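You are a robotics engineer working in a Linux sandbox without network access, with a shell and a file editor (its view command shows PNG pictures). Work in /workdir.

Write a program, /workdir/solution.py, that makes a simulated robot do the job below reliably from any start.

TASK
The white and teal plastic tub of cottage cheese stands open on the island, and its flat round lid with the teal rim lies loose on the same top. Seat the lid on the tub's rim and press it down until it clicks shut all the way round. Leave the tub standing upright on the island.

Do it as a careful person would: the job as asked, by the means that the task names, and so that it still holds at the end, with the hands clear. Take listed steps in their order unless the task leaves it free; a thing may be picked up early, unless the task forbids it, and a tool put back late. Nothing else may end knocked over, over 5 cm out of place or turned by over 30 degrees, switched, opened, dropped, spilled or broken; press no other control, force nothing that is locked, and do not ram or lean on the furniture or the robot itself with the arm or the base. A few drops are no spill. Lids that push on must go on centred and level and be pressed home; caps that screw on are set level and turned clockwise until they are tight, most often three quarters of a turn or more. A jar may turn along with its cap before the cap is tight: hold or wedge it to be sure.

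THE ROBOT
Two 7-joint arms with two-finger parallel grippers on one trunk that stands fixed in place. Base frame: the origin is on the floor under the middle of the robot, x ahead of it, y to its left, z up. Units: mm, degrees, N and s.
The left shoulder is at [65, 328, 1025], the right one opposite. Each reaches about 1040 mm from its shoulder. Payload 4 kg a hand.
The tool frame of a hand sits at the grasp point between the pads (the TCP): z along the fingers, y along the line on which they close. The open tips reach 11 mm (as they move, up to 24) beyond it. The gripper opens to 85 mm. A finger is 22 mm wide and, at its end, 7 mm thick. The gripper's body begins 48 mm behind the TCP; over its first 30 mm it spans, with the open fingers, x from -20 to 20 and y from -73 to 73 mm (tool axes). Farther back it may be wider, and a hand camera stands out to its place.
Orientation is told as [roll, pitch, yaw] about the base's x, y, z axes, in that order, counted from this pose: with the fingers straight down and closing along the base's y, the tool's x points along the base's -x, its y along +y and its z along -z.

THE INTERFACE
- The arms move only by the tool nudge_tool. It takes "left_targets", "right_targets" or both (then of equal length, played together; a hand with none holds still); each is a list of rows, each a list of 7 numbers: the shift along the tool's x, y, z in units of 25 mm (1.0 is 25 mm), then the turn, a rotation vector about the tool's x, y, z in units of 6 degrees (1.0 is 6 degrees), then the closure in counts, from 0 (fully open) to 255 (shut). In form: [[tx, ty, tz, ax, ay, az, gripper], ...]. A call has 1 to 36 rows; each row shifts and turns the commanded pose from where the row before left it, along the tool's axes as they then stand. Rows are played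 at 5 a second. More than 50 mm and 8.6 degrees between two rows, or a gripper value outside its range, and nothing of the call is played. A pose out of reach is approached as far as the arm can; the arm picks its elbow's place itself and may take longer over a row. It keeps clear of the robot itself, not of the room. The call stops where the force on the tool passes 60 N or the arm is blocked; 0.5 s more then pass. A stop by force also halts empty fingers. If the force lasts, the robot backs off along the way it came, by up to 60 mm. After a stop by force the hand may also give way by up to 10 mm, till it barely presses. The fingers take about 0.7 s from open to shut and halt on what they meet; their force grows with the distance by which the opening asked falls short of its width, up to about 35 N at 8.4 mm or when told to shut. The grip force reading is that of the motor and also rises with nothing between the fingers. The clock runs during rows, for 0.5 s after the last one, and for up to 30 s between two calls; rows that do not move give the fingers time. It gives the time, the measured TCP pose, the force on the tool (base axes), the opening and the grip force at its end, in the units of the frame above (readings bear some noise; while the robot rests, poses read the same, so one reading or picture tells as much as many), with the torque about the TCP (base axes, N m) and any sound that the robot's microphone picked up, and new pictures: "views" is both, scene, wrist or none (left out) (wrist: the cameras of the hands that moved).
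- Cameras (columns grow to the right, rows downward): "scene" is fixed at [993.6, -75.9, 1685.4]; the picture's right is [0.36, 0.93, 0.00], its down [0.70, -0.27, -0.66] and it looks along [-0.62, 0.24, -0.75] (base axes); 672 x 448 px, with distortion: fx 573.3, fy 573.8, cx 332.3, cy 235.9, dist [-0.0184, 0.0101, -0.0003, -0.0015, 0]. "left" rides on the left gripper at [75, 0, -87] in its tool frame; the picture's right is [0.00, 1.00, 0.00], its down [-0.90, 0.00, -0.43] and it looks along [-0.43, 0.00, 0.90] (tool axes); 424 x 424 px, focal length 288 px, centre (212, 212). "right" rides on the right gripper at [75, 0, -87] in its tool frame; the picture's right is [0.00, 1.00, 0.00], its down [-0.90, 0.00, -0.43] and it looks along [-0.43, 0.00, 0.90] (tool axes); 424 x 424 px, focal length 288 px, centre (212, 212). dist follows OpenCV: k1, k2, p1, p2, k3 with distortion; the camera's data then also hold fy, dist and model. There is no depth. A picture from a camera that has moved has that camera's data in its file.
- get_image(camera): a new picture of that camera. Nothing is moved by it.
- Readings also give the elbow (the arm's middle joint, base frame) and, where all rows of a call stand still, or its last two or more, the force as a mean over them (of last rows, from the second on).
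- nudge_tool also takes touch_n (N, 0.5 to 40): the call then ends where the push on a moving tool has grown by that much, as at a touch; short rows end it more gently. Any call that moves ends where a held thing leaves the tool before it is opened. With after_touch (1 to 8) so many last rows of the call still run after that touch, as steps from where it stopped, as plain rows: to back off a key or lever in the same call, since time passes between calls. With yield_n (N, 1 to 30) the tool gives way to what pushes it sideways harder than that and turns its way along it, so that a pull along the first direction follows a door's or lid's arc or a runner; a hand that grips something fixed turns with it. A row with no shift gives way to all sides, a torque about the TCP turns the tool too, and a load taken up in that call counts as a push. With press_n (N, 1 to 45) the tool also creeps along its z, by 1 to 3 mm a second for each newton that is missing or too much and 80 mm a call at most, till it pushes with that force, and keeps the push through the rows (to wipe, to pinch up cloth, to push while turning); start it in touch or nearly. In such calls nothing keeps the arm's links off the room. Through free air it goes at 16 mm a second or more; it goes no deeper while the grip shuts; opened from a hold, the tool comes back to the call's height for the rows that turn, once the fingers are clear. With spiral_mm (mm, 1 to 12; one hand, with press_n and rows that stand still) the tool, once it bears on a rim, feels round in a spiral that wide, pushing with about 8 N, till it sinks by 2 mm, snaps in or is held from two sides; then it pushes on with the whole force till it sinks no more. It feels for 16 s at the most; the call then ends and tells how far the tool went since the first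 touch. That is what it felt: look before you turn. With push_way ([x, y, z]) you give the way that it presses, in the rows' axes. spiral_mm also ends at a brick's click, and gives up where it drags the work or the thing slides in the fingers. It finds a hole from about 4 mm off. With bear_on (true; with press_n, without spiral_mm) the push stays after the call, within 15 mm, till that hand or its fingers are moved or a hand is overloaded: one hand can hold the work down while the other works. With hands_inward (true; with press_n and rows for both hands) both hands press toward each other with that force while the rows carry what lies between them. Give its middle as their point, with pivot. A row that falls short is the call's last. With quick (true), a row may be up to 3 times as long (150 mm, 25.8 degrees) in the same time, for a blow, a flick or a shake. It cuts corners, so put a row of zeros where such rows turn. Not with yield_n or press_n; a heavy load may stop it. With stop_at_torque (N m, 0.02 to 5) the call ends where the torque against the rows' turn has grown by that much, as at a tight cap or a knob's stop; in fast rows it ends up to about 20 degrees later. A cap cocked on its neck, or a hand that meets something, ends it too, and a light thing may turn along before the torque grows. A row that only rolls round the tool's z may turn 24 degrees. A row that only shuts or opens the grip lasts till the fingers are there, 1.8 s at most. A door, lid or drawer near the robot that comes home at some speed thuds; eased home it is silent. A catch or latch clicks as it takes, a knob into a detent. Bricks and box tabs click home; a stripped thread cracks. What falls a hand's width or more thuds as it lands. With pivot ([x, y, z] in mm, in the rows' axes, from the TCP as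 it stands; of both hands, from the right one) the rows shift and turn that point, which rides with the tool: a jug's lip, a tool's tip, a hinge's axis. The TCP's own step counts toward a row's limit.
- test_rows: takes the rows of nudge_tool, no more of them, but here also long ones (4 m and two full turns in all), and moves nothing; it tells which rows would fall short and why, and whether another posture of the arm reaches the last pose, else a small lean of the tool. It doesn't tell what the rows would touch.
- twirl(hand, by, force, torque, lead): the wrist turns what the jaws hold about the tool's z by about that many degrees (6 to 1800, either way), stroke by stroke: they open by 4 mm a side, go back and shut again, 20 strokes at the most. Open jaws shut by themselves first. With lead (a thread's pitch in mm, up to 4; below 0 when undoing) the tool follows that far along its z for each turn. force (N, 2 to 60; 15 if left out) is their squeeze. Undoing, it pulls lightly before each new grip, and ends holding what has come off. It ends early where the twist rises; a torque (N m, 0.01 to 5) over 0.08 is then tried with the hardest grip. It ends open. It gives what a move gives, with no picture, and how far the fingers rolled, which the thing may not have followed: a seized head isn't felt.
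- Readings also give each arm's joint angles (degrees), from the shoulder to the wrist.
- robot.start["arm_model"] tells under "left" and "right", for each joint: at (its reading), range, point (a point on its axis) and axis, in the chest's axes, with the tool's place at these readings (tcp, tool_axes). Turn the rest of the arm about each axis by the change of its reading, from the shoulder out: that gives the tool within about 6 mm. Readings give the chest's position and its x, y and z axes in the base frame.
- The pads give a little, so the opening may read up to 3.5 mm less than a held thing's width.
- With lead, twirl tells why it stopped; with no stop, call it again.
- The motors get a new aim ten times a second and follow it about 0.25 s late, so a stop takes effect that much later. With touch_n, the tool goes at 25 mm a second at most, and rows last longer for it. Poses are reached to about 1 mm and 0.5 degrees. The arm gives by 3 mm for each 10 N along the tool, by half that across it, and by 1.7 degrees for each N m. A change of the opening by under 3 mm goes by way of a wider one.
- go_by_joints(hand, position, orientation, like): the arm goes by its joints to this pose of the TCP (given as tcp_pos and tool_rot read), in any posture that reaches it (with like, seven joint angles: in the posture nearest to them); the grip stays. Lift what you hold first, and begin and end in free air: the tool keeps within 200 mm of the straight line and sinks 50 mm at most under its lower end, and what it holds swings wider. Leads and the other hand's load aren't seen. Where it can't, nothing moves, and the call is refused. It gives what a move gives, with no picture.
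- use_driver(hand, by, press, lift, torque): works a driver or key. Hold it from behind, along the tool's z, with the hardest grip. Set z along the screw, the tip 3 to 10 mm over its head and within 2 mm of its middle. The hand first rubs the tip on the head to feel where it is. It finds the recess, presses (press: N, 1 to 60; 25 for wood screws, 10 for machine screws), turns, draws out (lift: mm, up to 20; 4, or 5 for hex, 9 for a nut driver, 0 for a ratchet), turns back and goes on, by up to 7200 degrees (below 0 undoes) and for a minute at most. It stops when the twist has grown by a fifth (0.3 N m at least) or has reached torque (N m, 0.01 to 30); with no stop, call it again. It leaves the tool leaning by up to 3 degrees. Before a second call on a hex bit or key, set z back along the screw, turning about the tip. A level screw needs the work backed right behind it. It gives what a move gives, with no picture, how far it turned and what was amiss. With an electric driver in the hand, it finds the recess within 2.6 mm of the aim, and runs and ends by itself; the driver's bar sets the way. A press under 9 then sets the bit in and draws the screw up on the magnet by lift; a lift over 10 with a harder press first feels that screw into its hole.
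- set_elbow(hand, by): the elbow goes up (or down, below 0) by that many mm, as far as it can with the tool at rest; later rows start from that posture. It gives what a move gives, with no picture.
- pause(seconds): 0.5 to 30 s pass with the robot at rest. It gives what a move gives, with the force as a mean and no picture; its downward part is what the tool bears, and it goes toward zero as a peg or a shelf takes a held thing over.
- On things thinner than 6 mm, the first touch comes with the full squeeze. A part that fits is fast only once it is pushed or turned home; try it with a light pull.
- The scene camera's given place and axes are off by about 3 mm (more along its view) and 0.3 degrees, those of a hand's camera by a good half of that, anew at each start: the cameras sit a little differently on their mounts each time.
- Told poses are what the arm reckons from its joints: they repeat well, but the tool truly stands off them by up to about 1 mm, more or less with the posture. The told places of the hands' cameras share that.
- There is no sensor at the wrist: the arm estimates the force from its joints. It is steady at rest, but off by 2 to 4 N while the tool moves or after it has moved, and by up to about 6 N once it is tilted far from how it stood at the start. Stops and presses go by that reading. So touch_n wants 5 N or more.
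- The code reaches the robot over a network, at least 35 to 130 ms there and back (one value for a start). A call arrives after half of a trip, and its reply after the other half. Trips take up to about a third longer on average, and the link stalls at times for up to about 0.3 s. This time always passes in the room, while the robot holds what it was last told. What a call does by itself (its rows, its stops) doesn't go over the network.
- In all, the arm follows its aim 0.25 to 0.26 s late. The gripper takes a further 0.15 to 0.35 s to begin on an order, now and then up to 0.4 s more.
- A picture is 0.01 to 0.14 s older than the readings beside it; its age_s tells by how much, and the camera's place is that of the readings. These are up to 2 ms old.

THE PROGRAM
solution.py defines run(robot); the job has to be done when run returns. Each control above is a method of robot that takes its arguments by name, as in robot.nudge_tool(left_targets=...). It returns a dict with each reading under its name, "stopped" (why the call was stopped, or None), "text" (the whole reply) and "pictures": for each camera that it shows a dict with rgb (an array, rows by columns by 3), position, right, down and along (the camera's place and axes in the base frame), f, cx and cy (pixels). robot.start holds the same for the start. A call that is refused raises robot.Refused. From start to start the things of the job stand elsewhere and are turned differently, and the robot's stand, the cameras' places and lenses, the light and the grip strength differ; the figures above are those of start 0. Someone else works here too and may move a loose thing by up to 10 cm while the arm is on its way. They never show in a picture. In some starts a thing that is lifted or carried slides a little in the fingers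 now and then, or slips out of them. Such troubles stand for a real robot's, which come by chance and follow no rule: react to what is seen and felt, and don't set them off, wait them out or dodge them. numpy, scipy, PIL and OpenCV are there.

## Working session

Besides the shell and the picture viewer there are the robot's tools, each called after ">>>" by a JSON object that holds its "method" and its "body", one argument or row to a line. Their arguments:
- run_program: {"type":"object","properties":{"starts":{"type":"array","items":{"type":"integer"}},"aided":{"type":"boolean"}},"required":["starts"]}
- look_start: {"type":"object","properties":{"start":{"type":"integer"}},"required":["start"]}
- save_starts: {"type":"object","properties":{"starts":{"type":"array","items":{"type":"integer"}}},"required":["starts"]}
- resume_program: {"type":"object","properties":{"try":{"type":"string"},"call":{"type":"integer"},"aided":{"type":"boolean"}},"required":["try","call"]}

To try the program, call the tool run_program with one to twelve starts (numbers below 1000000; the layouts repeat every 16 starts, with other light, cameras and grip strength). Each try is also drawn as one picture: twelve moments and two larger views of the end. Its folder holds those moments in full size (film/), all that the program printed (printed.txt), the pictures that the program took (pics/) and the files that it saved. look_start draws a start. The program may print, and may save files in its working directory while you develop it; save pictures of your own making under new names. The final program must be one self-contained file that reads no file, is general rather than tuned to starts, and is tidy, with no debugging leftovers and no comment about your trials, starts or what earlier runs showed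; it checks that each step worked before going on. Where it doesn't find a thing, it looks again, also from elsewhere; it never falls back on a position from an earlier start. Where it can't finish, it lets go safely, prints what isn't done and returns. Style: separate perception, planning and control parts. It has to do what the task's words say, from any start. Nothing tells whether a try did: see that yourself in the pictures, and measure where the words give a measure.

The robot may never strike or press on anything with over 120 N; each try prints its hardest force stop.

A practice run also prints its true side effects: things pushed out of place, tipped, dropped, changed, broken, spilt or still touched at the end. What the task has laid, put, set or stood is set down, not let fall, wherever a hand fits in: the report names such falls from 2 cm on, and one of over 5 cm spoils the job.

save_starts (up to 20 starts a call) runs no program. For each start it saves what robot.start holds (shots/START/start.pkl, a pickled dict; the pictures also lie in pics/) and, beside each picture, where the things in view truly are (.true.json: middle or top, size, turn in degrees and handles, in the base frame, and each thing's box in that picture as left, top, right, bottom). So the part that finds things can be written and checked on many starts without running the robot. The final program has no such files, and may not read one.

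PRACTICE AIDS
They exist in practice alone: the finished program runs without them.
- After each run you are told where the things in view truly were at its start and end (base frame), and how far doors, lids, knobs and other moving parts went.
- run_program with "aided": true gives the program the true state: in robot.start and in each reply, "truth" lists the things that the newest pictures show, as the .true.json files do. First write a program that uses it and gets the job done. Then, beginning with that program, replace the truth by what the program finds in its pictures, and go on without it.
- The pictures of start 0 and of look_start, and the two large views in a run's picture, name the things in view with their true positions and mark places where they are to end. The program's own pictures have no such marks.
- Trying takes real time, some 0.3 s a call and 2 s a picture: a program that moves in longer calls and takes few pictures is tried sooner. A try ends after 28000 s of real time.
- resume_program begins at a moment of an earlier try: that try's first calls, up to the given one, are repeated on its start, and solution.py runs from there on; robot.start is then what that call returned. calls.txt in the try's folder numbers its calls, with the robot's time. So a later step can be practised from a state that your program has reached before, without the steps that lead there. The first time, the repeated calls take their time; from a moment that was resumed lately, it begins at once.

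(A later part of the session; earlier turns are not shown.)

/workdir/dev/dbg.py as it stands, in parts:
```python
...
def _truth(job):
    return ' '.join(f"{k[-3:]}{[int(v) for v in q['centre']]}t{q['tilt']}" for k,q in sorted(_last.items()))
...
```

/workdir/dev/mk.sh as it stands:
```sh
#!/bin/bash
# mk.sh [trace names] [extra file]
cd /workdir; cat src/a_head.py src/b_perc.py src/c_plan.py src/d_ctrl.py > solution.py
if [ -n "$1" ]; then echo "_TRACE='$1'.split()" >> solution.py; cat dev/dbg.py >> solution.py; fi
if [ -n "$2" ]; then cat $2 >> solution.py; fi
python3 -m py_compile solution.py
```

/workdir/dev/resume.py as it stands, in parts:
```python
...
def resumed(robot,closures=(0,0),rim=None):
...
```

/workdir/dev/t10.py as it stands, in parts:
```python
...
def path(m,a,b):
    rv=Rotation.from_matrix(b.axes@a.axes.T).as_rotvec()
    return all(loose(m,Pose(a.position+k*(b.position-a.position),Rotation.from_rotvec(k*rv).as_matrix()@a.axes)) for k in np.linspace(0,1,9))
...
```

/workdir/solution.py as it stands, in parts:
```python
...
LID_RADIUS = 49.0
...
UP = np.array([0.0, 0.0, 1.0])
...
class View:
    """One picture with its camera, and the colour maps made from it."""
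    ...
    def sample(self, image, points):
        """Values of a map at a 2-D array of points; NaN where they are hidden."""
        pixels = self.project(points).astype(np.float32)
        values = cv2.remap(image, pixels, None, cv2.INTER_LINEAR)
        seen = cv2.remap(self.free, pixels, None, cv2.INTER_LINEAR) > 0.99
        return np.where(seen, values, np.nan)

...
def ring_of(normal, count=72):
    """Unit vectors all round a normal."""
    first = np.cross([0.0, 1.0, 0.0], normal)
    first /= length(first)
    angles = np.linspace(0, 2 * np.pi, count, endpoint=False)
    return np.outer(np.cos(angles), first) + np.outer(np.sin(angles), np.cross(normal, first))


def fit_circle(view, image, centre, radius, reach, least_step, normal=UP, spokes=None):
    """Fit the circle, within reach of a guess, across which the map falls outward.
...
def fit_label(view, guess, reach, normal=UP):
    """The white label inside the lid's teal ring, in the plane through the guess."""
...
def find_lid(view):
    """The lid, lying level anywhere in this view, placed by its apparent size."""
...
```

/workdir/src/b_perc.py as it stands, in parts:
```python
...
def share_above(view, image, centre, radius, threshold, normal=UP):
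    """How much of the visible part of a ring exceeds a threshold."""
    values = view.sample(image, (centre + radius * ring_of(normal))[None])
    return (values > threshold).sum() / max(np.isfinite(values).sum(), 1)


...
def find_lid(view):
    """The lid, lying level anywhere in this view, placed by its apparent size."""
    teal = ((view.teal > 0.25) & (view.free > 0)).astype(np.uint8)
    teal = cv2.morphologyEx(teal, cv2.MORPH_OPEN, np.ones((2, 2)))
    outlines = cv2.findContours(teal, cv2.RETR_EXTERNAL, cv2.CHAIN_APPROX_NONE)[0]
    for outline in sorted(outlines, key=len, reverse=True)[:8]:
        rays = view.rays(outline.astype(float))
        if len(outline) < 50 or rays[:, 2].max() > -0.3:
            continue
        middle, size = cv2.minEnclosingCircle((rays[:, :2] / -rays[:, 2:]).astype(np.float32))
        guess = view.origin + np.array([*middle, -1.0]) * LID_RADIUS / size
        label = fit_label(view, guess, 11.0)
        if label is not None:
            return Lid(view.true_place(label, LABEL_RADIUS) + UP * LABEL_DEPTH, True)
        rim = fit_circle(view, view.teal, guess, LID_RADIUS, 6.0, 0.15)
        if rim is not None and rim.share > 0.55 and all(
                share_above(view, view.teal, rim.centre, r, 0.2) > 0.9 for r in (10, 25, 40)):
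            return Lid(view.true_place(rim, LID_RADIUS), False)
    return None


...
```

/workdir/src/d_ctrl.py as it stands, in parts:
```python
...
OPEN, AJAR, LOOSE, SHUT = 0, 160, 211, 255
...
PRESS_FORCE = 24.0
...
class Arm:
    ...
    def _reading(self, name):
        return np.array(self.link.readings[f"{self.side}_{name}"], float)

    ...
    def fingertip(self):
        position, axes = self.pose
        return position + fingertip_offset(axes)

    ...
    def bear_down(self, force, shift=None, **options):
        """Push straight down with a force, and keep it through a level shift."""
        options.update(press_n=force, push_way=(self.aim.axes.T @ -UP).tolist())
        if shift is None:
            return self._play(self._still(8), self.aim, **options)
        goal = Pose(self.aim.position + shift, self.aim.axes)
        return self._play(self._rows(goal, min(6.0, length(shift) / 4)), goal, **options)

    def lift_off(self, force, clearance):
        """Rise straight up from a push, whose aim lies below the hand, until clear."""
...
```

View /tmp/m.png

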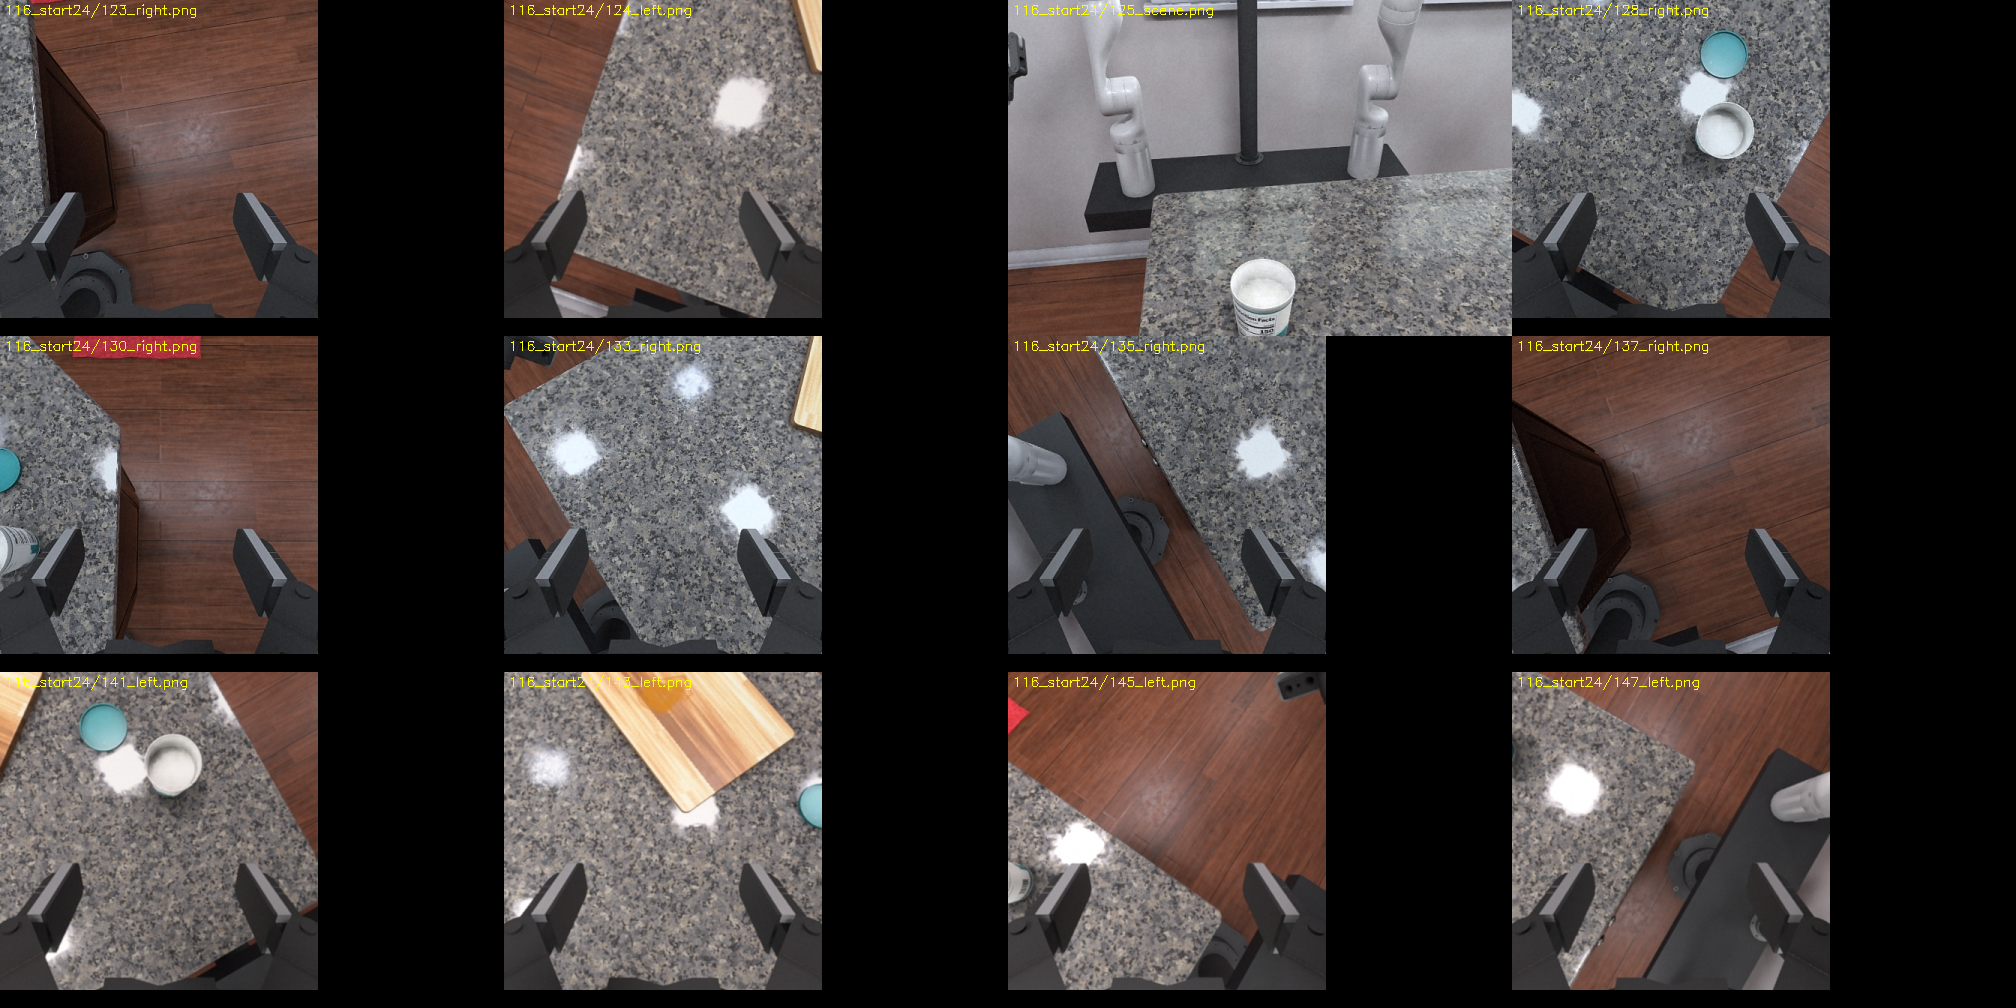

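```bash
cd /workdir; dev/mk.sh; cp solution.py /tmp/v8.py; cp dev/solution_v7.py solution.py; cat > dev/t38.py <<'EOF'
import sys,json,cv2,numpy as np
sys.path.insert(0,'/tmp')
from v8 import *
np.set_printoptions(precision=2,suppress=True,linewidth=200)
def load(f):
    j=json.load(open(f.replace('.png','.json')));j['rgb']=cv2.imread(f)[...,::-1];return View(j)
for f in sys.argv[1:]:
    v=load(f);print(f,find_lid(v),v.origin)
    c=np.array([861,1,923.])
    for r in (0,10,20,25,30,40,45,48,52):
        s=v.sample(v.teal,(c+r*ring_of(UP))[None]);print(r,np.nanpercentile(s,[0,10,50,90]))
    print(fit_circle(v,v.teal,c,LID_RADIUS,6.0,0.15), fit_label(v,c,11.))
EOF
python3 dev/t38.py runs/116_start24/pics/128_right.png runs/116_start24/pics/141_left.png
```

```text
runs/116_start24/pics/128_right.png None [ 622.6  -10.7 1363.2]
0 [0.36 0.36 0.36 0.36]
10 [0.33 0.33 0.37 0.39]
20 [0.29 0.3  0.37 0.43]
25 [0.28 0.28 0.37 0.45]
30 [0.25 0.26 0.36 0.46]
40 [0.21 0.22 0.33 0.48]
45 [0.19 0.2  0.33 0.46]
48 [0.06 0.1  0.18 0.26]
52 [-0.06 -0.01  0.02  0.14]
Circle(centre=array([857.11,   0.26, 923.  ]), radius=np.float64(48.71363643587862), share=np.float64(0.9861111111111112)) None
runs/116_start24/pics/141_left.png None [ 624.4    9.4 1362.3]
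0 [0.34 0.34 0.34 0.34]
10 [0.31 0.31 0.34 0.37]
20 [0.28 0.29 0.35 0.41]
25 [0.26 0.26 0.35 0.43]
30 [0.22 0.24 0.35 0.45]
40 [0.19 0.19 0.32 0.44]
45 [0.17 0.19 0.33 0.5 ]
48 [0.11 0.14 0.24 0.48]
52 [-0.    0.01  0.03  0.16]
Circle(centre=array([861.73,   0.31, 923.  ]), radius=np.float64(49.42172964990768), share=np.float64(0.8472222222222222)) None
```

```bash
cd /workdir; cat > dev/t39.py <<'EOF'
import sys,json,cv2,numpy as np
sys.path.insert(0,'/tmp')
from v8 import *
np.set_printoptions(precision=2,suppress=True,linewidth=200)
def load(f):
    j=json.load(open(f.replace('.png','.json')));j['rgb']=cv2.imread(f)[...,::-1];return View(j)
for f in sys.argv[1:]:
  view=load(f)
  for th in (0.25,0.15):
    teal = ((view.teal > th) & (view.free > 0)).astype(np.uint8)
    teal = cv2.morphologyEx(teal, cv2.MORPH_OPEN, np.ones((2, 2)))
    outlines = cv2.findContours(teal, cv2.RETR_EXTERNAL, cv2.CHAIN_APPROX_NONE)[0]
    for outline in sorted(outlines, key=len, reverse=True)[:3]:
        rays = view.rays(outline.astype(float))
        middle, size = cv2.minEnclosingCircle((rays[:, :2] / -rays[:, 2:]).astype(np.float32))
        guess = view.origin + np.array([*middle, -1.0]) * LID_RADIUS / size
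        rim = fit_circle(view, view.teal, guess, LID_RADIUS, 6.0, 0.15)
        print(th,len(outline),guess,rim, rim and [share_above(view, view.teal, rim.centre, r, 0.2) for r in (10,25,40)])
EOF
python3 dev/t39.py runs/116_start24/pics/128_right.png runs/116_start24/pics/141_left.png
```

```text
0.25 188 [858.48  -0.88 923.58] Circle(centre=array([856.82,   0.21, 923.58]), radius=np.float64(48.66248054683339), share=np.float64(1.0)) [np.float64(1.0), np.float64(1.0), np.float64(0.8888888888888888)]
0.25 4 [  9142.65   -733.65 -17869.49] Circle(centre=array([  9135.29,   -727.65, -17869.49]), radius=np.float64(16.22140833391976), share=np.float64(0.3472222222222222)) [np.float64(0.0), np.float64(0.2916666666666667), np.float64(0.3611111111111111)]
0.15 182 [853.27  -1.71 932.26] Circle(centre=array([852.19,  -0.  , 932.26]), radius=np.float64(47.70005816137878), share=np.float64(1.0)) [np.float64(1.0), np.float64(1.0), np.float64(0.8611111111111112)]
0.15 16 [ 1051.44  -282.89 -2319.62] None None
0.25 186 [862.46  -0.22 923.52] Circle(centre=array([861.46,   0.31, 923.52]), radius=np.float64(49.3729148097438), share=np.float64(0.8472222222222222)) [np.float64(1.0), np.float64(1.0), np.float64(0.8888888888888888)]
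0.15 184 [852.96  -0.3  936.92] Circle(centre=array([854.21,   0.59, 936.92]), radius=np.float64(47.861159951038395), share=np.float64(0.8472222222222222)) [np.float64(1.0), np.float64(1.0), np.float64(0.875)]
0.15 26 [ 890.69 -246.37 -861.08] None None
```

```bash
cd /workdir; sed -i 's/share_above(view, view.teal, rim.centre, r, 0.2) > 0.9 for r in (10, 25, 40)):/share_above(view, view.teal, rim.centre, r, 0.15) > 0.9 for r in (10, 25, 40)):/' src/b_perc.py; dev/mk.sh; awk 'length>100' solution.py; cp solution.py /tmp/v8.py; cp dev/solution_v7.py solution.py; cp dev/solution_v7.py /tmp/v7.py
cat > dev/t40.py <<'EOF'
import sys,json,cv2,numpy as np,glob,random
from multiprocessing import Pool
sys.path.insert(0,'/tmp')
import v7,v8
cv2.setNumThreads(1)
def one(f):
    try:
        j=json.load(open(f.replace('.png','.json')));j['rgb']=cv2.imread(f)[...,::-1];v=v8.View(j)
    except Exception as e: return None
    a,b=v7.find_lid(v),v8.find_lid(v)
    if (a is None)!=(b is None) or (a is not None and (a.face_up!=b.face_up or np.abs(a.top-b.top).max()>.1)): return f,a,b
fs=glob.glob('runs/11[4-6]*/pics/*.png')+glob.glob('runs/10[3-8]*/pics/*.png')
random.seed(0);random.shuffle(fs);fs=fs[:3000];print(len(fs))
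with Pool(4) as p:
    for r in p.imap_unordered(one,fs,20):
        if r: print(r)
EOF
nproc; time timeout 400 python3 dev/t40.py
```

```text
2
3000
('runs/114_start7/pics/081_scene.png', None, Lid(top=array([802.43424024, 397.71961378, 919.31522517]), face_up=False))
('runs/114_start8/pics/245_right.png', None, Lid(top=array([752.71211667,  46.85579732, 928.96608915]), face_up=False))
('runs/114_start9/pics/074_right.png', None, Lid(top=array([906.16541393,  27.42856124, 925.59751922]), face_up=False))
('runs/116_start24/pics/275_right.png', None, Lid(top=array([8.58445694e+02, 4.59037111e-01, 9.20957464e+02]), face_up=False))
('runs/116_start24/pics/098_right.png', None, Lid(top=array([8.58509340e+02, 1.94943669e-01, 9.20854219e+02]), face_up=False))
('runs/114_start8/pics/325_right.png', None, Lid(top=array([751.89573535,  47.66791065, 924.97729123]), face_up=False))
('runs/116_start24/pics/091_left.png', None, Lid(top=array([ 8.59390386e+02, -4.31173710e-01,  9.27028724e+02]), face_up=False))
('runs/116_start24/pics/190_right.png', None, Lid(top=array([8.58537581e+02, 5.84413372e-01, 9.20611793e+02]), face_up=False))
('runs/116_start24/pics/173_left.png', None, Lid(top=array([8.60046904e+02, 5.61164075e-01, 9.26008954e+02]), face_up=False))
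('runs/116_start24/pics/141_left.png', None, Lid(top=array([8.59668023e+02, 3.81145647e-01, 9.26832478e+02]), face_up=False))
('runs/114_start8/pics/301_left.png', None, Lid(top=array([753.55785846,  49.4942121 , 922.40881675]), face_up=False))
('runs/114_start8/pics/165_right.png', None, Lid(top=array([752.97868932,  48.03497368, 926.12684761]), face_up=False))
('runs/116_start24/pics/260_left.png', None, Lid(top=array([8.59741893e+02, 2.45563861e-01, 9.27039901e+02]), face_up=False))
('runs/114_start8/pics/365_right.png', None, Lid(top=array([752.38694855,  46.831064  , 927.89122117]), face_up=False))
('runs/114_start8/pics/285_right.png', None, Lid(top=array([752.64667633,  48.17099496, 926.24501225]), face_up=False))
('runs/116_start24/pics/248_right.png', None, Lid(top=array([8.58730730e+02, 8.30349934e-01, 9.20051914e+02]), face_up=False))
('runs/114_start8/pics/341_left.png', None, Lid(top=array([752.99306016,  51.66089992, 923.5851344 ]), face_up=False))
('runs/114_start7/pics/069_scene.png', None, Lid(top=array([802.43266809, 397.65117672, 919.42938989]), face_up=False))
('runs/114_start8/pics/205_right.png', None, Lid(top=array([752.16956471,  47.04704287, 927.68122303]), face_up=False))
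('runs/114_start8/pics/261_left.png', None, Lid(top=array([752.85627208,  50.98375108, 922.39580365]), face_up=False))
('runs/114_start8/pics/381_left.png', None, Lid(top=array([752.89489165,  50.55262862, 923.04430596]), face_up=False))
('runs/114_start7/pics/078_scene.png', None, Lid(top=array([802.46811982, 397.81755318, 919.22440973]), face_up=False))
real	1m2.749s
user	2m1.216s
sys	0m2.167s
```

```bash
cd /workdir; dev/mk.sh; cp solution.py dev/solution_v8.py; md5sum solution.py; awk 'length>100' solution.py; python3 - <<'EOF'
import random,os,re
used={int(re.search(r'start(\d+)',d).group(1)) for d in os.listdir('runs') if 'start' in d}
random.seed(555)
L=[]
for rep in range(6):
    lay=list(range(16));random.shuffle(lay)
    for l in lay:
        while True:
            s=random.randrange(100,62000)*16+l
            if s not in used and s not in L: break
        L.append(s)
for i in range(0,96,12): print(L[i:i+12])
EOF
```

```text
225fc1d5f27d361e25f3eeb65becebe3  solution.py
[612295, 38021, 929600, 511363, 465369, 45723, 112330, 711119, 892718, 132620, 91201, 343560]
[627789, 626274, 841748, 907126, 165927, 761187, 872406, 151323, 832366, 744924, 991871, 965008]
[840168, 320833, 878010, 797810, 74373, 262228, 81561, 867853, 222129, 76584, 702553, 341207]
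[715525, 631106, 808960, 544579, 293615, 990220, 448510, 429899, 6157, 637306, 761876, 524214]
[900940, 196311, 771905, 771198, 230770, 864805, 318150, 213435, 114212, 696739, 405337, 637672]
[253565, 934010, 350544, 938623, 760986, 864323, 469733, 851917, 909505, 8358, 157960, 94160]
[697916, 701851, 278420, 714351, 823927, 187630, 498233, 138866, 626235, 867438, 670556, 154888]
[35136, 451135, 749540, 589561, 214933, 762785, 814419, 751242, 495319, 625046, 850258, 965357]
```

>>> {"method": "run_program", "body": {
  "starts": [612295,38021,929600,511363,465369,45723,112330,711119,892718,132620,91201,343560]
}}

```text
start 612295: the program ran to its end; ended at 187 s after 118 calls; force stops 0; side effects: none; picture: runs/117_start612295/film.png
truly, at the start (base frame, mm): dairy tub middle [737.0, 262.0, 969.0], turned -162.0 degrees; lid middle [714.0, -134.0, 919.0], turned -45.0 degrees
truly, at the end (base frame, mm): dairy tub middle [737.0, 262.0, 969.0], turned -162.0 degrees; lid middle [737.0, 262.0, 1022.0], turned -51.0 degrees
truly, parts that move: island cupboard right door turns from 0 (shut) to 95 (open) degrees: 0 at the start, 0 to 0 on the way, 0 at the end
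The lid is shut all round and the tub stands on the island.

start 38021: the program ran to its end; ended at 177 s after 112 calls; force stops 0; side effects: none; picture: runs/117_start38021/film.png
truly, at the start (base frame, mm): dairy tub middle [637.0, 131.0, 969.0], turned -118.0 degrees; lid middle [714.0, -134.0, 919.0], turned -45.0 degrees
truly, at the end (base frame, mm): dairy tub middle [637.0, 131.0, 969.0], turned -118.0 degrees; lid middle [637.0, 131.0, 1022.0], turned -52.0 degrees
truly, parts that move: island cupboard right door turns from 0 (shut) to 95 (open) degrees: 0 at the start, 0 to 0 on the way, 0 at the end
The lid is shut all round and the tub stands on the island.

start 929600: the program ran to its end; ended at 178 s after 107 calls; force stops 0; side effects: none; picture: runs/117_start929600/film.png
truly, at the start (base frame, mm): dairy tub middle [709.0, 247.0, 969.0], turned 84.0 degrees; lid middle [643.0, -64.0, 919.0], turned -45.0 degrees
truly, at the end (base frame, mm): dairy tub middle [709.0, 247.0, 969.0], turned 84.0 degrees; lid middle [709.0, 247.0, 1022.0], turned -47.0 degrees
truly, parts that move: island cupboard right door turns from 0 (shut) to 95 (open) degrees: 0 at the start, 0 to 0 on the way, 0 at the end
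The lid is shut all round and the tub stands on the island.

start 511363: the program ran to its end; ended at 150 s after 97 calls; force stops 0; side effects: none; picture: runs/117_start511363/film.png
truly, at the start (base frame, mm): dairy tub middle [545.0, 59.0, 969.0], turned -99.0 degrees; lid middle [679.0, -99.0, 919.0], turned -45.0 degrees
truly, at the end (base frame, mm): dairy tub middle [545.0, 58.0, 969.0], turned -99.0 degrees; lid middle [545.0, 58.0, 1022.0], turned -25.0 degrees
truly, parts that move: island cupboard right door turns from 0 (shut) to 95 (open) degrees: 0 at the start, 0 to 0 on the way, 0 at the end
The lid is shut all round and the tub stands on the island.

start 465369: the program ran to its end; ended at 178 s after 109 calls; force stops 0; side effects: none; picture: runs/117_start465369/film.png
truly, at the start (base frame, mm): dairy tub middle [778.0, -21.0, 969.0], turned 123.0 degrees; lid middle [679.0, -99.0, 919.0], turned -45.0 degrees
truly, at the end (base frame, mm): dairy tub middle [778.0, -21.0, 969.0], turned 123.0 degrees; lid middle [778.0, -21.0, 1022.0], turned -69.0 degrees
truly, parts that move: island cupboard right door turns from 0 (shut) to 95 (open) degrees: 0 at the start, 0 to 0 on the way, 0 at the end
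The lid is shut all round and the tub stands on the island.

start 45723: the program ran to its end; ended at 188 s after 122 calls; force stops 0; side effects: none; picture: runs/117_start45723/film.png
truly, at the start (base frame, mm): dairy tub middle [593.0, 104.0, 969.0], turned -79.0 degrees; lid middle [644.0, -134.0, 919.0], turned -45.0 degrees
truly, at the end (base frame, mm): dairy tub middle [591.0, 100.0, 969.0], turned -78.0 degrees; lid middle [591.0, 100.0, 1022.0], turned -43.0 degrees
truly, parts that move: island cupboard right door turns from 0 (shut) to 95 (open) degrees: 0 at the start, 0 to 0 on the way, 0 at the end
The lid is shut all round and the tub stands on the island.

start 112330: the program ran to its end; ended at 178 s after 110 calls; force stops 0; side effects: none; picture: runs/117_start112330/film.png
truly, at the start (base frame, mm): dairy tub middle [452.0, 398.0, 969.0], turned -171.0 degrees; lid middle [679.0, -99.0, 919.0], turned -45.0 degrees
truly, at the end (base frame, mm): dairy tub middle [452.0, 398.0, 969.0], turned -171.0 degrees; lid middle [452.0, 398.0, 1022.0], turned -29.0 degrees
truly, parts that move: island cupboard right door turns from 0 (shut) to 95 (open) degrees: 0 at the start, 0 to 0 on the way, 0 at the end
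The lid is shut all round and the tub stands on the island.

start 711119: the program ran to its end; ended at 170 s after 108 calls; force stops 0; side effects: none; picture: runs/117_start711119/film.png
truly, at the start (base frame, mm): dairy tub middle [769.0, 249.0, 969.0], turned 175.0 degrees; lid middle [714.0, -134.0, 919.0], turned -45.0 degrees
truly, at the end (base frame, mm): dairy tub middle [770.0, 249.0, 969.0], turned 175.0 degrees; lid middle [770.0, 249.0, 1022.0], turned -52.0 degrees
truly, parts that move: island cupboard right door turns from 0 (shut) to 95 (open) degrees: 0 at the start, 0 to 0 on the way, 0 at the end
The lid is shut all round and the tub stands on the island.

start 892718: the program ran to its end; ended at 174 s after 107 calls; force stops 0; side effects: none; picture: runs/117_start892718/film.png
truly, at the start (base frame, mm): dairy tub middle [804.0, 260.0, 969.0], turned -49.0 degrees; lid middle [643.0, -64.0, 919.0], turned -45.0 degrees
truly, at the end (base frame, mm): dairy tub middle [804.0, 259.0, 969.0], turned -49.0 degrees; lid middle [804.0, 259.0, 1022.0], turned -53.0 degrees
truly, parts that move: island cupboard right door turns from 0 (shut) to 95 (open) degrees: 0 at the start, 0 to 0 on the way, 0 at the end
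The lid is shut all round and the tub stands on the island.

start 132620: the program ran to its end; ended at 180 s after 113 calls; force stops 0; side effects: none; picture: runs/117_start132620/film.png
truly, at the start (base frame, mm): dairy tub middle [696.0, 301.0, 969.0], turned 74.0 degrees; lid middle [643.0, -64.0, 919.0], turned -45.0 degrees
truly, at the end (base frame, mm): dairy tub middle [696.0, 301.0, 969.0], turned 74.0 degrees; lid middle [696.0, 301.0, 1022.0], turned -48.0 degrees
truly, parts that move: island cupboard right door turns from 0 (shut) to 95 (open) degrees: 0 at the start, 0 to 0 on the way, 0 at the end
The lid is shut all round and the tub stands on the island.

start 91201: the program ran to its end; ended at 154 s after 96 calls; force stops 0; side effects: none; picture: runs/117_start91201/film.png
truly, at the start (base frame, mm): dairy tub middle [498.0, 258.0, 969.0], turned -131.0 degrees; lid middle [679.0, -99.0, 919.0], turned -45.0 degrees
truly, at the end (base frame, mm): dairy tub middle [498.0, 257.0, 969.0], turned -131.0 degrees; lid middle [498.0, 257.0, 1022.0], turned -36.0 degrees
truly, parts that move: island cupboard right door turns from 0 (shut) to 95 (open) degrees: 0 at the start, 0 to 0 on the way, 0 at the end
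The lid is shut all round and the tub stands on the island.

start 343560: the program ran to its end; ended at 230 s after 134 calls; force stops 0; side effects: none; picture: runs/117_start343560/film.png
truly, at the start (base frame, mm): dairy tub middle [701.0, -67.0, 969.0], turned 176.0 degrees; lid middle [410.0, 50.0, 919.0], turned -90.0 degrees
truly, at the end (base frame, mm): dairy tub middle [701.0, -68.0, 969.0], turned 176.0 degrees; lid middle [701.0, -68.0, 1022.0], turned -145.0 degrees
The lid is shut all round and the tub stands on the island.
```

>>> {"method": "run_program", "body": {
  "starts": [627789,626274,841748,907126,165927,761187,872406,151323,832366,744924,991871,965008]
}}

```text
start 627789: the program ran to its end; ended at 156 s after 96 calls; force stops 0; side effects: none; picture: runs/118_start627789/film.png
truly, at the start (base frame, mm): dairy tub middle [691.0, 120.0, 969.0], turned -14.0 degrees; lid middle [643.0, -134.0, 919.0], turned -45.0 degrees
truly, at the end (base frame, mm): dairy tub middle [691.0, 119.0, 969.0], turned -14.0 degrees; lid middle [691.0, 119.0, 1022.0], turned -51.0 degrees
truly, parts that move: island cupboard right door turns from 0 (shut) to 95 (open) degrees: 0 at the start, 0 to 0 on the way, 0 at the end
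The lid is shut all round and the tub stands on the island.

start 626274: the program ran to its end; ended at 252 s after 150 calls; force stops 0; side effects: none; picture: runs/118_start626274/film.png
truly, at the start (base frame, mm): dairy tub middle [479.0, 175.0, 969.0], turned 15.0 degrees; lid middle [643.0, -64.0, 919.0], turned -45.0 degrees
truly, at the end (base frame, mm): dairy tub middle [479.0, 174.0, 969.0], turned 15.0 degrees; lid middle [479.0, 174.0, 1022.0], turned 127.0 degrees
truly, parts that move: island cupboard right door turns from 0 (shut) to 95 (open) degrees: 0 at the start, 0 to 0 on the way, 0 at the end
Setback: the lid has slipped out of the fingers.
The lid is shut all round and the tub stands on the island.

start 841748: the program ran to its end; ended at 156 s after 97 calls; force stops 0; side effects: none; picture: runs/118_start841748/film.png
truly, at the start (base frame, mm): dairy tub middle [774.0, 223.0, 969.0], turned -83.0 degrees; lid middle [679.0, -170.0, 919.0], turned -45.0 degrees
truly, at the end (base frame, mm): dairy tub middle [775.0, 223.0, 969.0], turned -83.0 degrees; lid middle [774.0, 222.0, 1023.0], turned -52.0 degrees; large paddle board middle [1008.0, 556.0, 922.0], turned -99.0 degrees
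truly, parts that move: island cupboard right door turns from 0 (shut) to 95 (open) degrees: 0 at the start, 0 to 0 on the way, 0 at the end
The lid is shut all round and the tub stands on the island.

start 907126: the program ran to its end; ended at 173 s after 110 calls; force stops 0; side effects: none; picture: runs/118_start907126/film.png
truly, at the start (base frame, mm): dairy tub middle [544.0, 95.0, 969.0], turned -35.0 degrees; lid middle [679.0, -170.0, 919.0], turned -45.0 degrees
truly, at the end (base frame, mm): dairy tub middle [545.0, 95.0, 969.0], turned -35.0 degrees; lid middle [545.0, 95.0, 1022.0], turned -28.0 degrees
truly, parts that move: island cupboard right door turns from 0 (shut) to 95 (open) degrees: 0 at the start, 0 to 0 on the way, 0 at the end
The lid is shut all round and the tub stands on the island.

start 165927: the program ran to its end; ended at 184 s after 117 calls; force stops 0; side effects: none; picture: runs/118_start165927/film.png
truly, at the start (base frame, mm): dairy tub middle [737.0, 262.0, 969.0], turned -162.0 degrees; lid middle [714.0, -134.0, 919.0], turned -45.0 degrees
truly, at the end (base frame, mm): dairy tub middle [737.0, 262.0, 969.0], turned -162.0 degrees; lid middle [737.0, 262.0, 1022.0], turned -47.0 degrees
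truly, parts that move: island cupboard right door turns from 0 (shut) to 95 (open) degrees: 0 at the start, 0 to 0 on the way, 0 at the end
The lid is shut all round and the tub stands on the island.

start 761187: the program ran to its end; ended at 151 s after 95 calls; force stops 0; side effects: none; picture: runs/118_start761187/film.png
truly, at the start (base frame, mm): dairy tub middle [545.0, 59.0, 969.0], turned -99.0 degrees; lid middle [679.0, -99.0, 919.0], turned -45.0 degrees
truly, at the end (base frame, mm): dairy tub middle [545.0, 58.0, 969.0], turned -99.0 degrees; lid middle [545.0, 58.0, 1022.0], turned -26.0 degrees
truly, parts that move: island cupboard right door turns from 0 (shut) to 95 (open) degrees: 0 at the start, 0 to 0 on the way, 0 at the end
The lid is shut all round and the tub stands on the island.

start 872406: the program ran to its end; ended at 230 s after 139 calls; force stops 0; side effects: none; picture: runs/118_start872406/film.png
truly, at the start (base frame, mm): dairy tub middle [544.0, 95.0, 969.0], turned -35.0 degrees; lid middle [679.0, -169.0, 919.0], turned -45.0 degrees
truly, at the end (base frame, mm): dairy tub middle [545.0, 95.0, 969.0], turned -35.0 degrees; lid middle [545.0, 95.0, 1022.0], turned 141.0 degrees
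truly, parts that move: island cupboard right door turns from 0 (shut) to 95 (open) degrees: 0 at the start, 0 to 0 on the way, 0 at the end
Setback: the lid has slipped out of the fingers.
The lid is shut all round and the tub stands on the island.

start 151323: the program ran to its end; ended at 158 s after 98 calls; force stops 0; side effects: none; picture: runs/118_start151323/film.png
truly, at the start (base frame, mm): dairy tub middle [593.0, 104.0, 969.0], turned -79.0 degrees; lid middle [643.0, -134.0, 919.0], turned -45.0 degrees
truly, at the end (base frame, mm): dairy tub middle [594.0, 104.0, 969.0], turned -79.0 degrees; lid middle [594.0, 104.0, 1022.0], turned -42.0 degrees
truly, parts that move: island cupboard right door turns from 0 (shut) to 95 (open) degrees: 0 at the start, 0 to 0 on the way, 0 at the end
The lid is shut all round and the tub stands on the island.

start 832366: the program ran to its end; ended at 180 s after 112 calls; force stops 0; side effects: none; picture: runs/118_start832366/film.png
truly, at the start (base frame, mm): dairy tub middle [804.0, 260.0, 969.0], turned -49.0 degrees; lid middle [643.0, -64.0, 919.0], turned -45.0 degrees
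truly, at the end (base frame, mm): dairy tub middle [804.0, 259.0, 969.0], turned -49.0 degrees; lid middle [804.0, 259.0, 1022.0], turned -53.0 degrees
truly, parts that move: island cupboard right door turns from 0 (shut) to 95 (open) degrees: 0 at the start, 0 to 0 on the way, 0 at the end
The lid is shut all round and the tub stands on the island.

start 744924: the program ran to its end; ended at 175 s after 110 calls; force stops 0; side effects: none; picture: runs/118_start744924/film.png
truly, at the start (base frame, mm): dairy tub middle [696.0, 301.0, 969.0], turned 74.0 degrees; lid middle [643.0, -64.0, 919.0], turned -45.0 degrees
truly, at the end (base frame, mm): dairy tub middle [696.0, 301.0, 969.0], turned 74.0 degrees; lid middle [696.0, 301.0, 1022.0], turned -46.0 degrees
truly, parts that move: island cupboard right door turns from 0 (shut) to 95 (open) degrees: 0 at the start, 0 to 0 on the way, 0 at the end
The lid is shut all round and the tub stands on the island.

start 991871: the program ran to its end; ended at 181 s after 109 calls; force stops 0; side effects: none; picture: runs/118_start991871/film.png
truly, at the start (base frame, mm): dairy tub middle [769.0, 249.0, 969.0], turned 175.0 degrees; lid middle [714.0, -134.0, 919.0], turned -45.0 degrees
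truly, at the end (base frame, mm): dairy tub middle [769.0, 249.0, 969.0], turned 175.0 degrees; lid middle [769.0, 249.0, 1022.0], turned -52.0 degrees
truly, parts that move: island cupboard right door turns from 0 (shut) to 95 (open) degrees: 0 at the start, 0 to 0 on the way, 0 at the end
The lid is shut all round and the tub stands on the island.

start 965008: the program ran to its end; ended at 177 s after 110 calls; force stops 0; side effects: none; picture: runs/118_start965008/film.png
truly, at the start (base frame, mm): dairy tub middle [709.0, 247.0, 969.0], turned 84.0 degrees; lid middle [643.0, -64.0, 919.0], turned -45.0 degrees
truly, at the end (base frame, mm): dairy tub middle [708.0, 247.0, 969.0], turned 84.0 degrees; lid middle [708.0, 247.0, 1022.0], turned -50.0 degrees
truly, parts that move: island cupboard right door turns from 0 (shut) to 95 (open) degrees: 0 at the start, 0 to 0 on the way, 0 at the end
The lid is shut all round and the tub stands on the island.
```

View /workdir/runs/117_start45723/film.png

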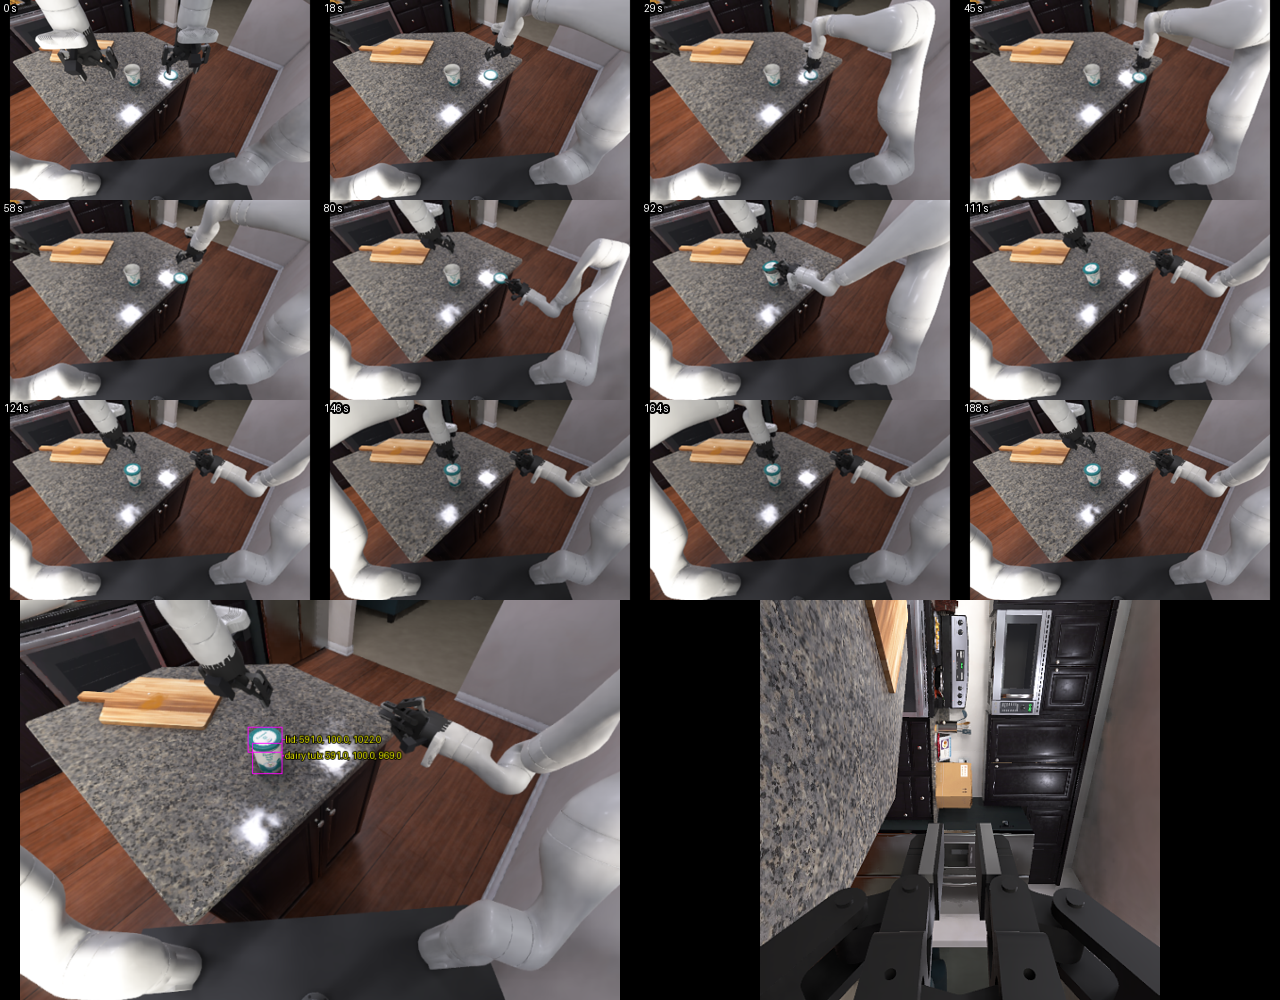

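```bash
cd /workdir; ls runs/118_start841748 runs/118_start841748/pics | head -90 | tr '\n' ' '; echo; sed -n 55,100p runs/118_start841748/calls.txt | tr '\n' ';'; echo; cat dev/t33.py; python3 dev/t33.py runs/118_* runs/117_*
```

```text
runs/118_start841748: calls.txt film film.png pics printed.txt solution.py  runs/118_start841748/pics: 000_left.json 000_left.png 000_right.json 000_right.png 000_scene.json 000_scene.png 001_right.json 001_right.png 002_left.json 002_left.png 007_right.json 007_right.png 009_right.json 009_right.png 010_scene.json 010_scene.png 012_right.json 012_right.png 017_right.json 017_right.png 026_right.json 026_right.png 034_left.json 034_left.png 035_right.json 035_right.png 043_right.json 043_right.png 047_left.json 047_left.png 048_right.json 048_right.png 050_right.json 050_right.png 051_left.json 051_left.png 054_right.json 054_right.png 055_left.json 055_left.png 058_left.json 058_left.png 069_left.json 069_left.png 072_left.json 072_left.png 084_left.json 084_left.png 087_left.json 087_left.png 096_left.json 096_left.png 099_left.json 099_left.png 118_left.json 118_left.png 
55 91.6 s nudge_tool;56 91.7 s get_image;57 94.5 s nudge_tool;58 96.1 s nudge_tool;59 96.2 s get_image;60 97.6 s nudge_tool;61 99.5 s nudge_tool;62 100.3 s nudge_tool;63 102.3 s nudge_tool;64 103.3 s nudge_tool;65 104.8 s nudge_tool;66 106.4 s nudge_tool;67 109.2 s nudge_tool;68 109.2 s get_image;69 111.8 s nudge_tool;70 113.6 s nudge_tool;71 113.7 s get_image;72 114.7 s nudge_tool;73 119.1 s nudge_tool;74 121.3 s nudge_tool;75 123.0 s nudge_tool;76 124.2 s nudge_tool;77 126.8 s nudge_tool;78 126.9 s get_image;79 129.9 s nudge_tool;80 131.5 s nudge_tool;81 131.6 s get_image;82 132.8 s nudge_tool;83 134.9 s nudge_tool;84 136.3 s nudge_tool;85 137.7 s nudge_tool;86 139.9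 s nudge_tool;87 141.2 s nudge_tool;88 142.6 s nudge_tool;89 144.8 s nudge_tool;90 146.2 s nudge_tool;91 147.6 s nudge_tool;92 149.8 s nudge_tool;93 151.1 s nudge_tool;94 152.1 s nudge_tool;95 153.3 s nudge_tool;96 156.0 s nudge_tool;97 156.1 s get_image;
import sys, json, glob, cv2, numpy as np
sys.path.insert(0,'/workdir')
import solution as S
def load(f):
    d=json.load(open(f[:-4]+'.json')); d['rgb']=cv2.imread(f)[...,::-1].copy(); return S.View(d), d
for run in sys.argv[1:]:
    fs=sorted(glob.glob(run+'/pics/*_left.png')+glob.glob(run+'/pics/*_right.png'))
    side=fs[-1].split('_')[-1]
    fs=[f for f in fs if f.endswith(side)]
    last=np.array(json.load(open(fs[-1][:-4]+'.json'))['position'])
    out=[]
    for f in fs[-7:]:
        v,d=load(f)
        if np.linalg.norm(v.origin-last)>6: continue
        l=S.find_lid(v)
        if l and abs(l.top[2]-1027)<15: out.append((f.split('/')[-1][:3],round(float(l.top[2]),2)))
    print(run.split('/')[-1],out, 'last-third last', round(out[-1][1]-out[-3][1],2) if len(out)>2 else '')
118_start151323 [('071', 1025.18), ('085', 1022.83), ('098', 1021.79), ('120', 1021.54)] last-third last -1.29
118_start165927 [('095', 1028.61), ('108', 1027.74), ('120', 1026.54), ('142', 1026.68)] last-third last -1.06
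118_start626274 [('137', 1033.27), ('146', 1027.8), ('157', 1026.7), ('178', 1026.76)] last-third last -1.04
118_start627789 [('070', 1040.71), ('072', 1030.82), ('082', 1026.71), ('095', 1025.58), ('117', 1025.6)] last-third last -1.11
118_start744924 [('085', 1023.76), ('100', 1022.37), ('113', 1021.15), ('135', 1021.23)] last-third last -1.14
118_start761187 [('067', 1028.1), ('081', 1026.68), ('093', 1025.31), ('116', 1025.59)] last-third last -1.09
118_start832366 [('086', 1031.75), ('102', 1030.71), ('115', 1029.69), ('137', 1029.75)] last-third last -0.96
118_start841748 [('069', 1023.26), ('084', 1021.46), ('096', 1021.48), ('118', 1021.29)] last-third last -0.17
118_start872406 [('120', 1025.63), ('134', 1024.31), ('145', 1023.41), ('167', 1023.22)] last-third last -1.09
118_start907126 [('086', 1026.41), ('099', 1024.43), ('112', 1023.33), ('134', 1023.19)] last-third last -1.24
118_start965008 [('083', 1029.42), ('101', 1028.45), ('113', 1027.3), ('135', 1027.36)] last-third last -1.09
118_start991871 [('084', 1030.43), ('099', 1029.28), ('112', 1028.26), ('134', 1027.88)] last-third last -1.4
117_start112330 [('088', 1026.2), ('101', 1024.67), ('113', 1023.52), ('135', 1023.53)] last-third last -1.14
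117_start132620 [('087', 1033.44), ('103', 1030.92), ('116', 1028.75), ('138', 1029.18)] last-third last -1.74
117_start343560 [('117', 1026.51), ('130', 1026.26), ('141', 1023.46), ('163', 1023.67)] last-third last -2.59
117_start38021 [('089', 1029.37), ('102', 1028.04), ('114', 1026.93), ('136', 1027.15)] last-third last -0.89
117_start45723 [('098', 1028.74), ('114', 1028.66), ('126', 1027.64), ('148', 1027.61)] last-third last -1.05
117_start465369 [('085', 1027.73), ('099', 1027.2), ('111', 1025.83), ('133', 1025.62)] last-third last -1.58
117_start511363 [('068', 1033.36), ('084', 1032.15), ('097', 1030.91), ('119', 1030.89)] last-third last -1.26
117_start612295 [('087', 1029.97), ('103', 1030.01), ('122', 1026.8), ('144', 1026.96)] last-third last -3.05
117_start711119 [('083', 1028.51), ('098', 1026.63), ('110', 1025.12), ('132', 1025.25)] last-third last -1.38
117_start892718 [('083', 1030.17), ('097', 1030.35), ('109', 1028.15), ('131', 1028.17)] last-third last -2.18
117_start91201 [('069', 1031.26), ('083', 1029.01), ('095', 1027.4), ('118', 1027.59)] last-third last -1.42
117_start929600 [('083', 1022.92), ('097', 1021.23), ('109', 1020.39), ('131', 1020.05)] last-third last -1.18
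```

View /workdir/runs/118_start626274/film.png

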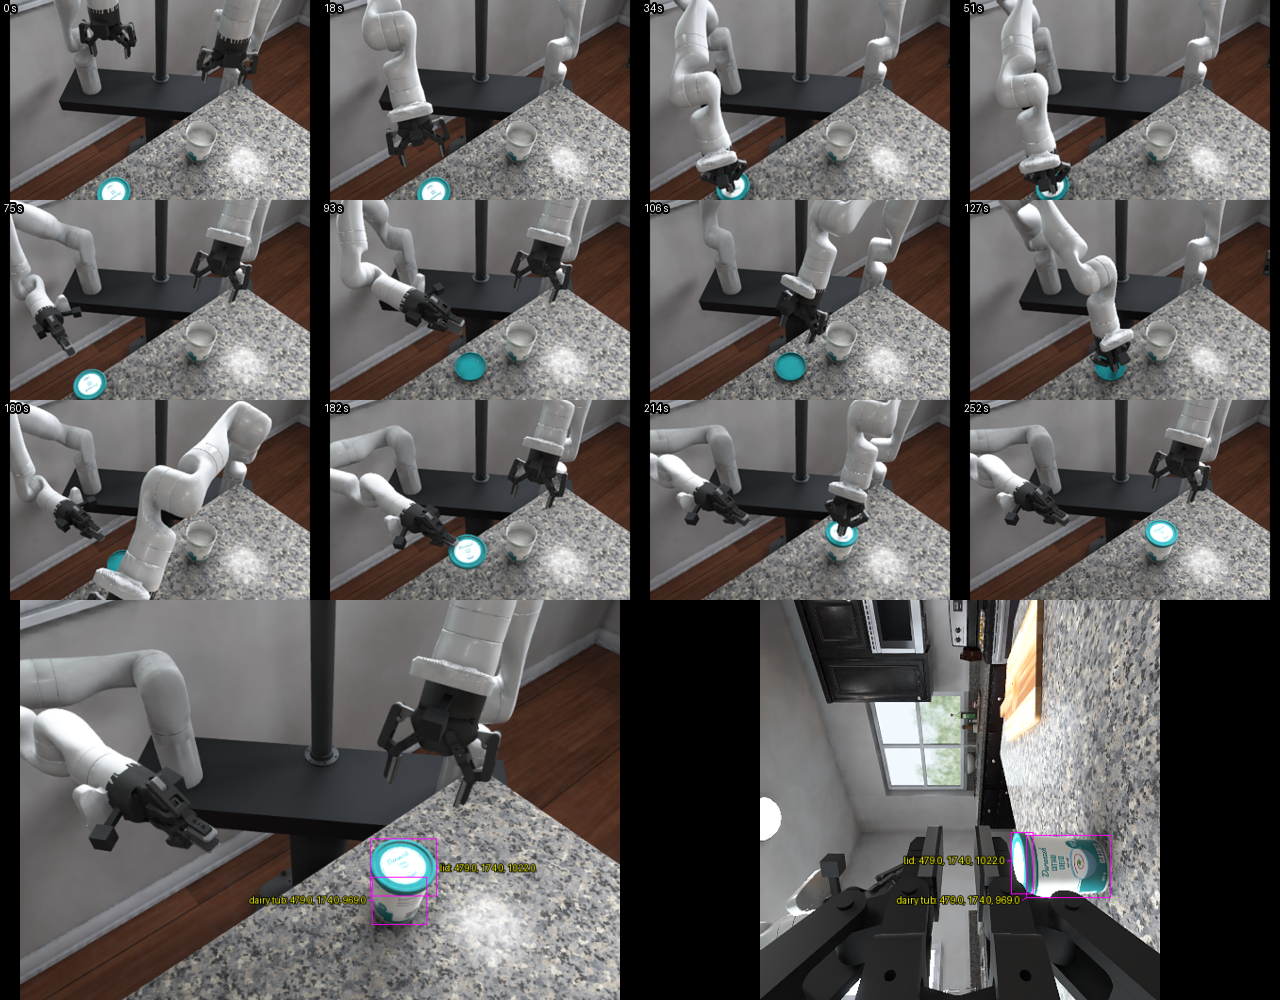

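```bash
cd /workdir; cat > dev/ex4.sh <<'EOF'
#!/bin/bash
# ex4.sh "python statements using job, arm"
cd /workdir
(cat dev/resume.py; cat <<PY
def run(robot):
    job=resumed(robot,(LOOSE,SHUT));arm=job.arms[1]
    def say(tag):
        r=job.link.readings
        print(tag,r['t'],arm.fingertip.round(2),arm._reading('wrist_force'),job.link.clicked,r.get('stopped') and r['stopped'][:60])
    say('start')
$1
    arm.bear_down(PRESS_FORCE);say('bear')
    arm.lift_off(PRESS_FORCE,30.0);arm.view();say('off');print(_truth(job))
PY
) > /tmp/x.py; dev/mk.sh "press_at" /tmp/x.py
EOF
chmod +x dev/ex4.sh; dev/ex4.sh "    arm.push_down(PUSH_STEPS, HARD_PRESS_FORCE);say('push')"
```

```text
(no output)
```

>>> {"method": "resume_program", "body": {
  "try": "118_start841748",
  "call": 72,
  "aided": true
}}

```text
start 841748: the program ran to its end; ended at 123 s after 4 calls; force stops 0; side effects: none; picture: runs/119_start841748/film.png
truly, at the start (base frame, mm): dairy tub middle [774.0, 223.0, 969.0], turned -83.0 degrees; lid middle [679.0, -170.0, 919.0], turned -45.0 degrees
truly, at the end (base frame, mm): dairy tub middle [774.0, 223.0, 969.0], turned -83.0 degrees; lid middle [774.0, 223.0, 1022.0], turned -51.0 degrees; large paddle board middle [1008.0, 556.0, 922.0], turned -99.0 degrees
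truly, parts that move: island cupboard right door turns from 0 (shut) to 95 (open) degrees: 0 at the start, 0 to 0 on the way, 0 at the end
start 114.7 [ 774.1  223.7 1035.5] [-2.6 -1.6 -0.3] False None
   heard snap 119.0 {'touch_n': 38.0}
push 119.0 [ 774.8  224.3 1024.7] [-6.7  0.5 22.2] True None
bear 121.2 [ 775.   224.3 1024.6] [-7.2  0.7 24.3] True None
off 123.0 [ 774.1  224.  1055.7] [-2.9  0.1 -0.9] True None
tub[774, 223, 969]t0 lid[774, 223, 1022]t0
```

```bash
cd /workdir; cp dev/solution_v8.py solution.py; md5sum solution.py
```

```text
225fc1d5f27d361e25f3eeb65becebe3  solution.py
```

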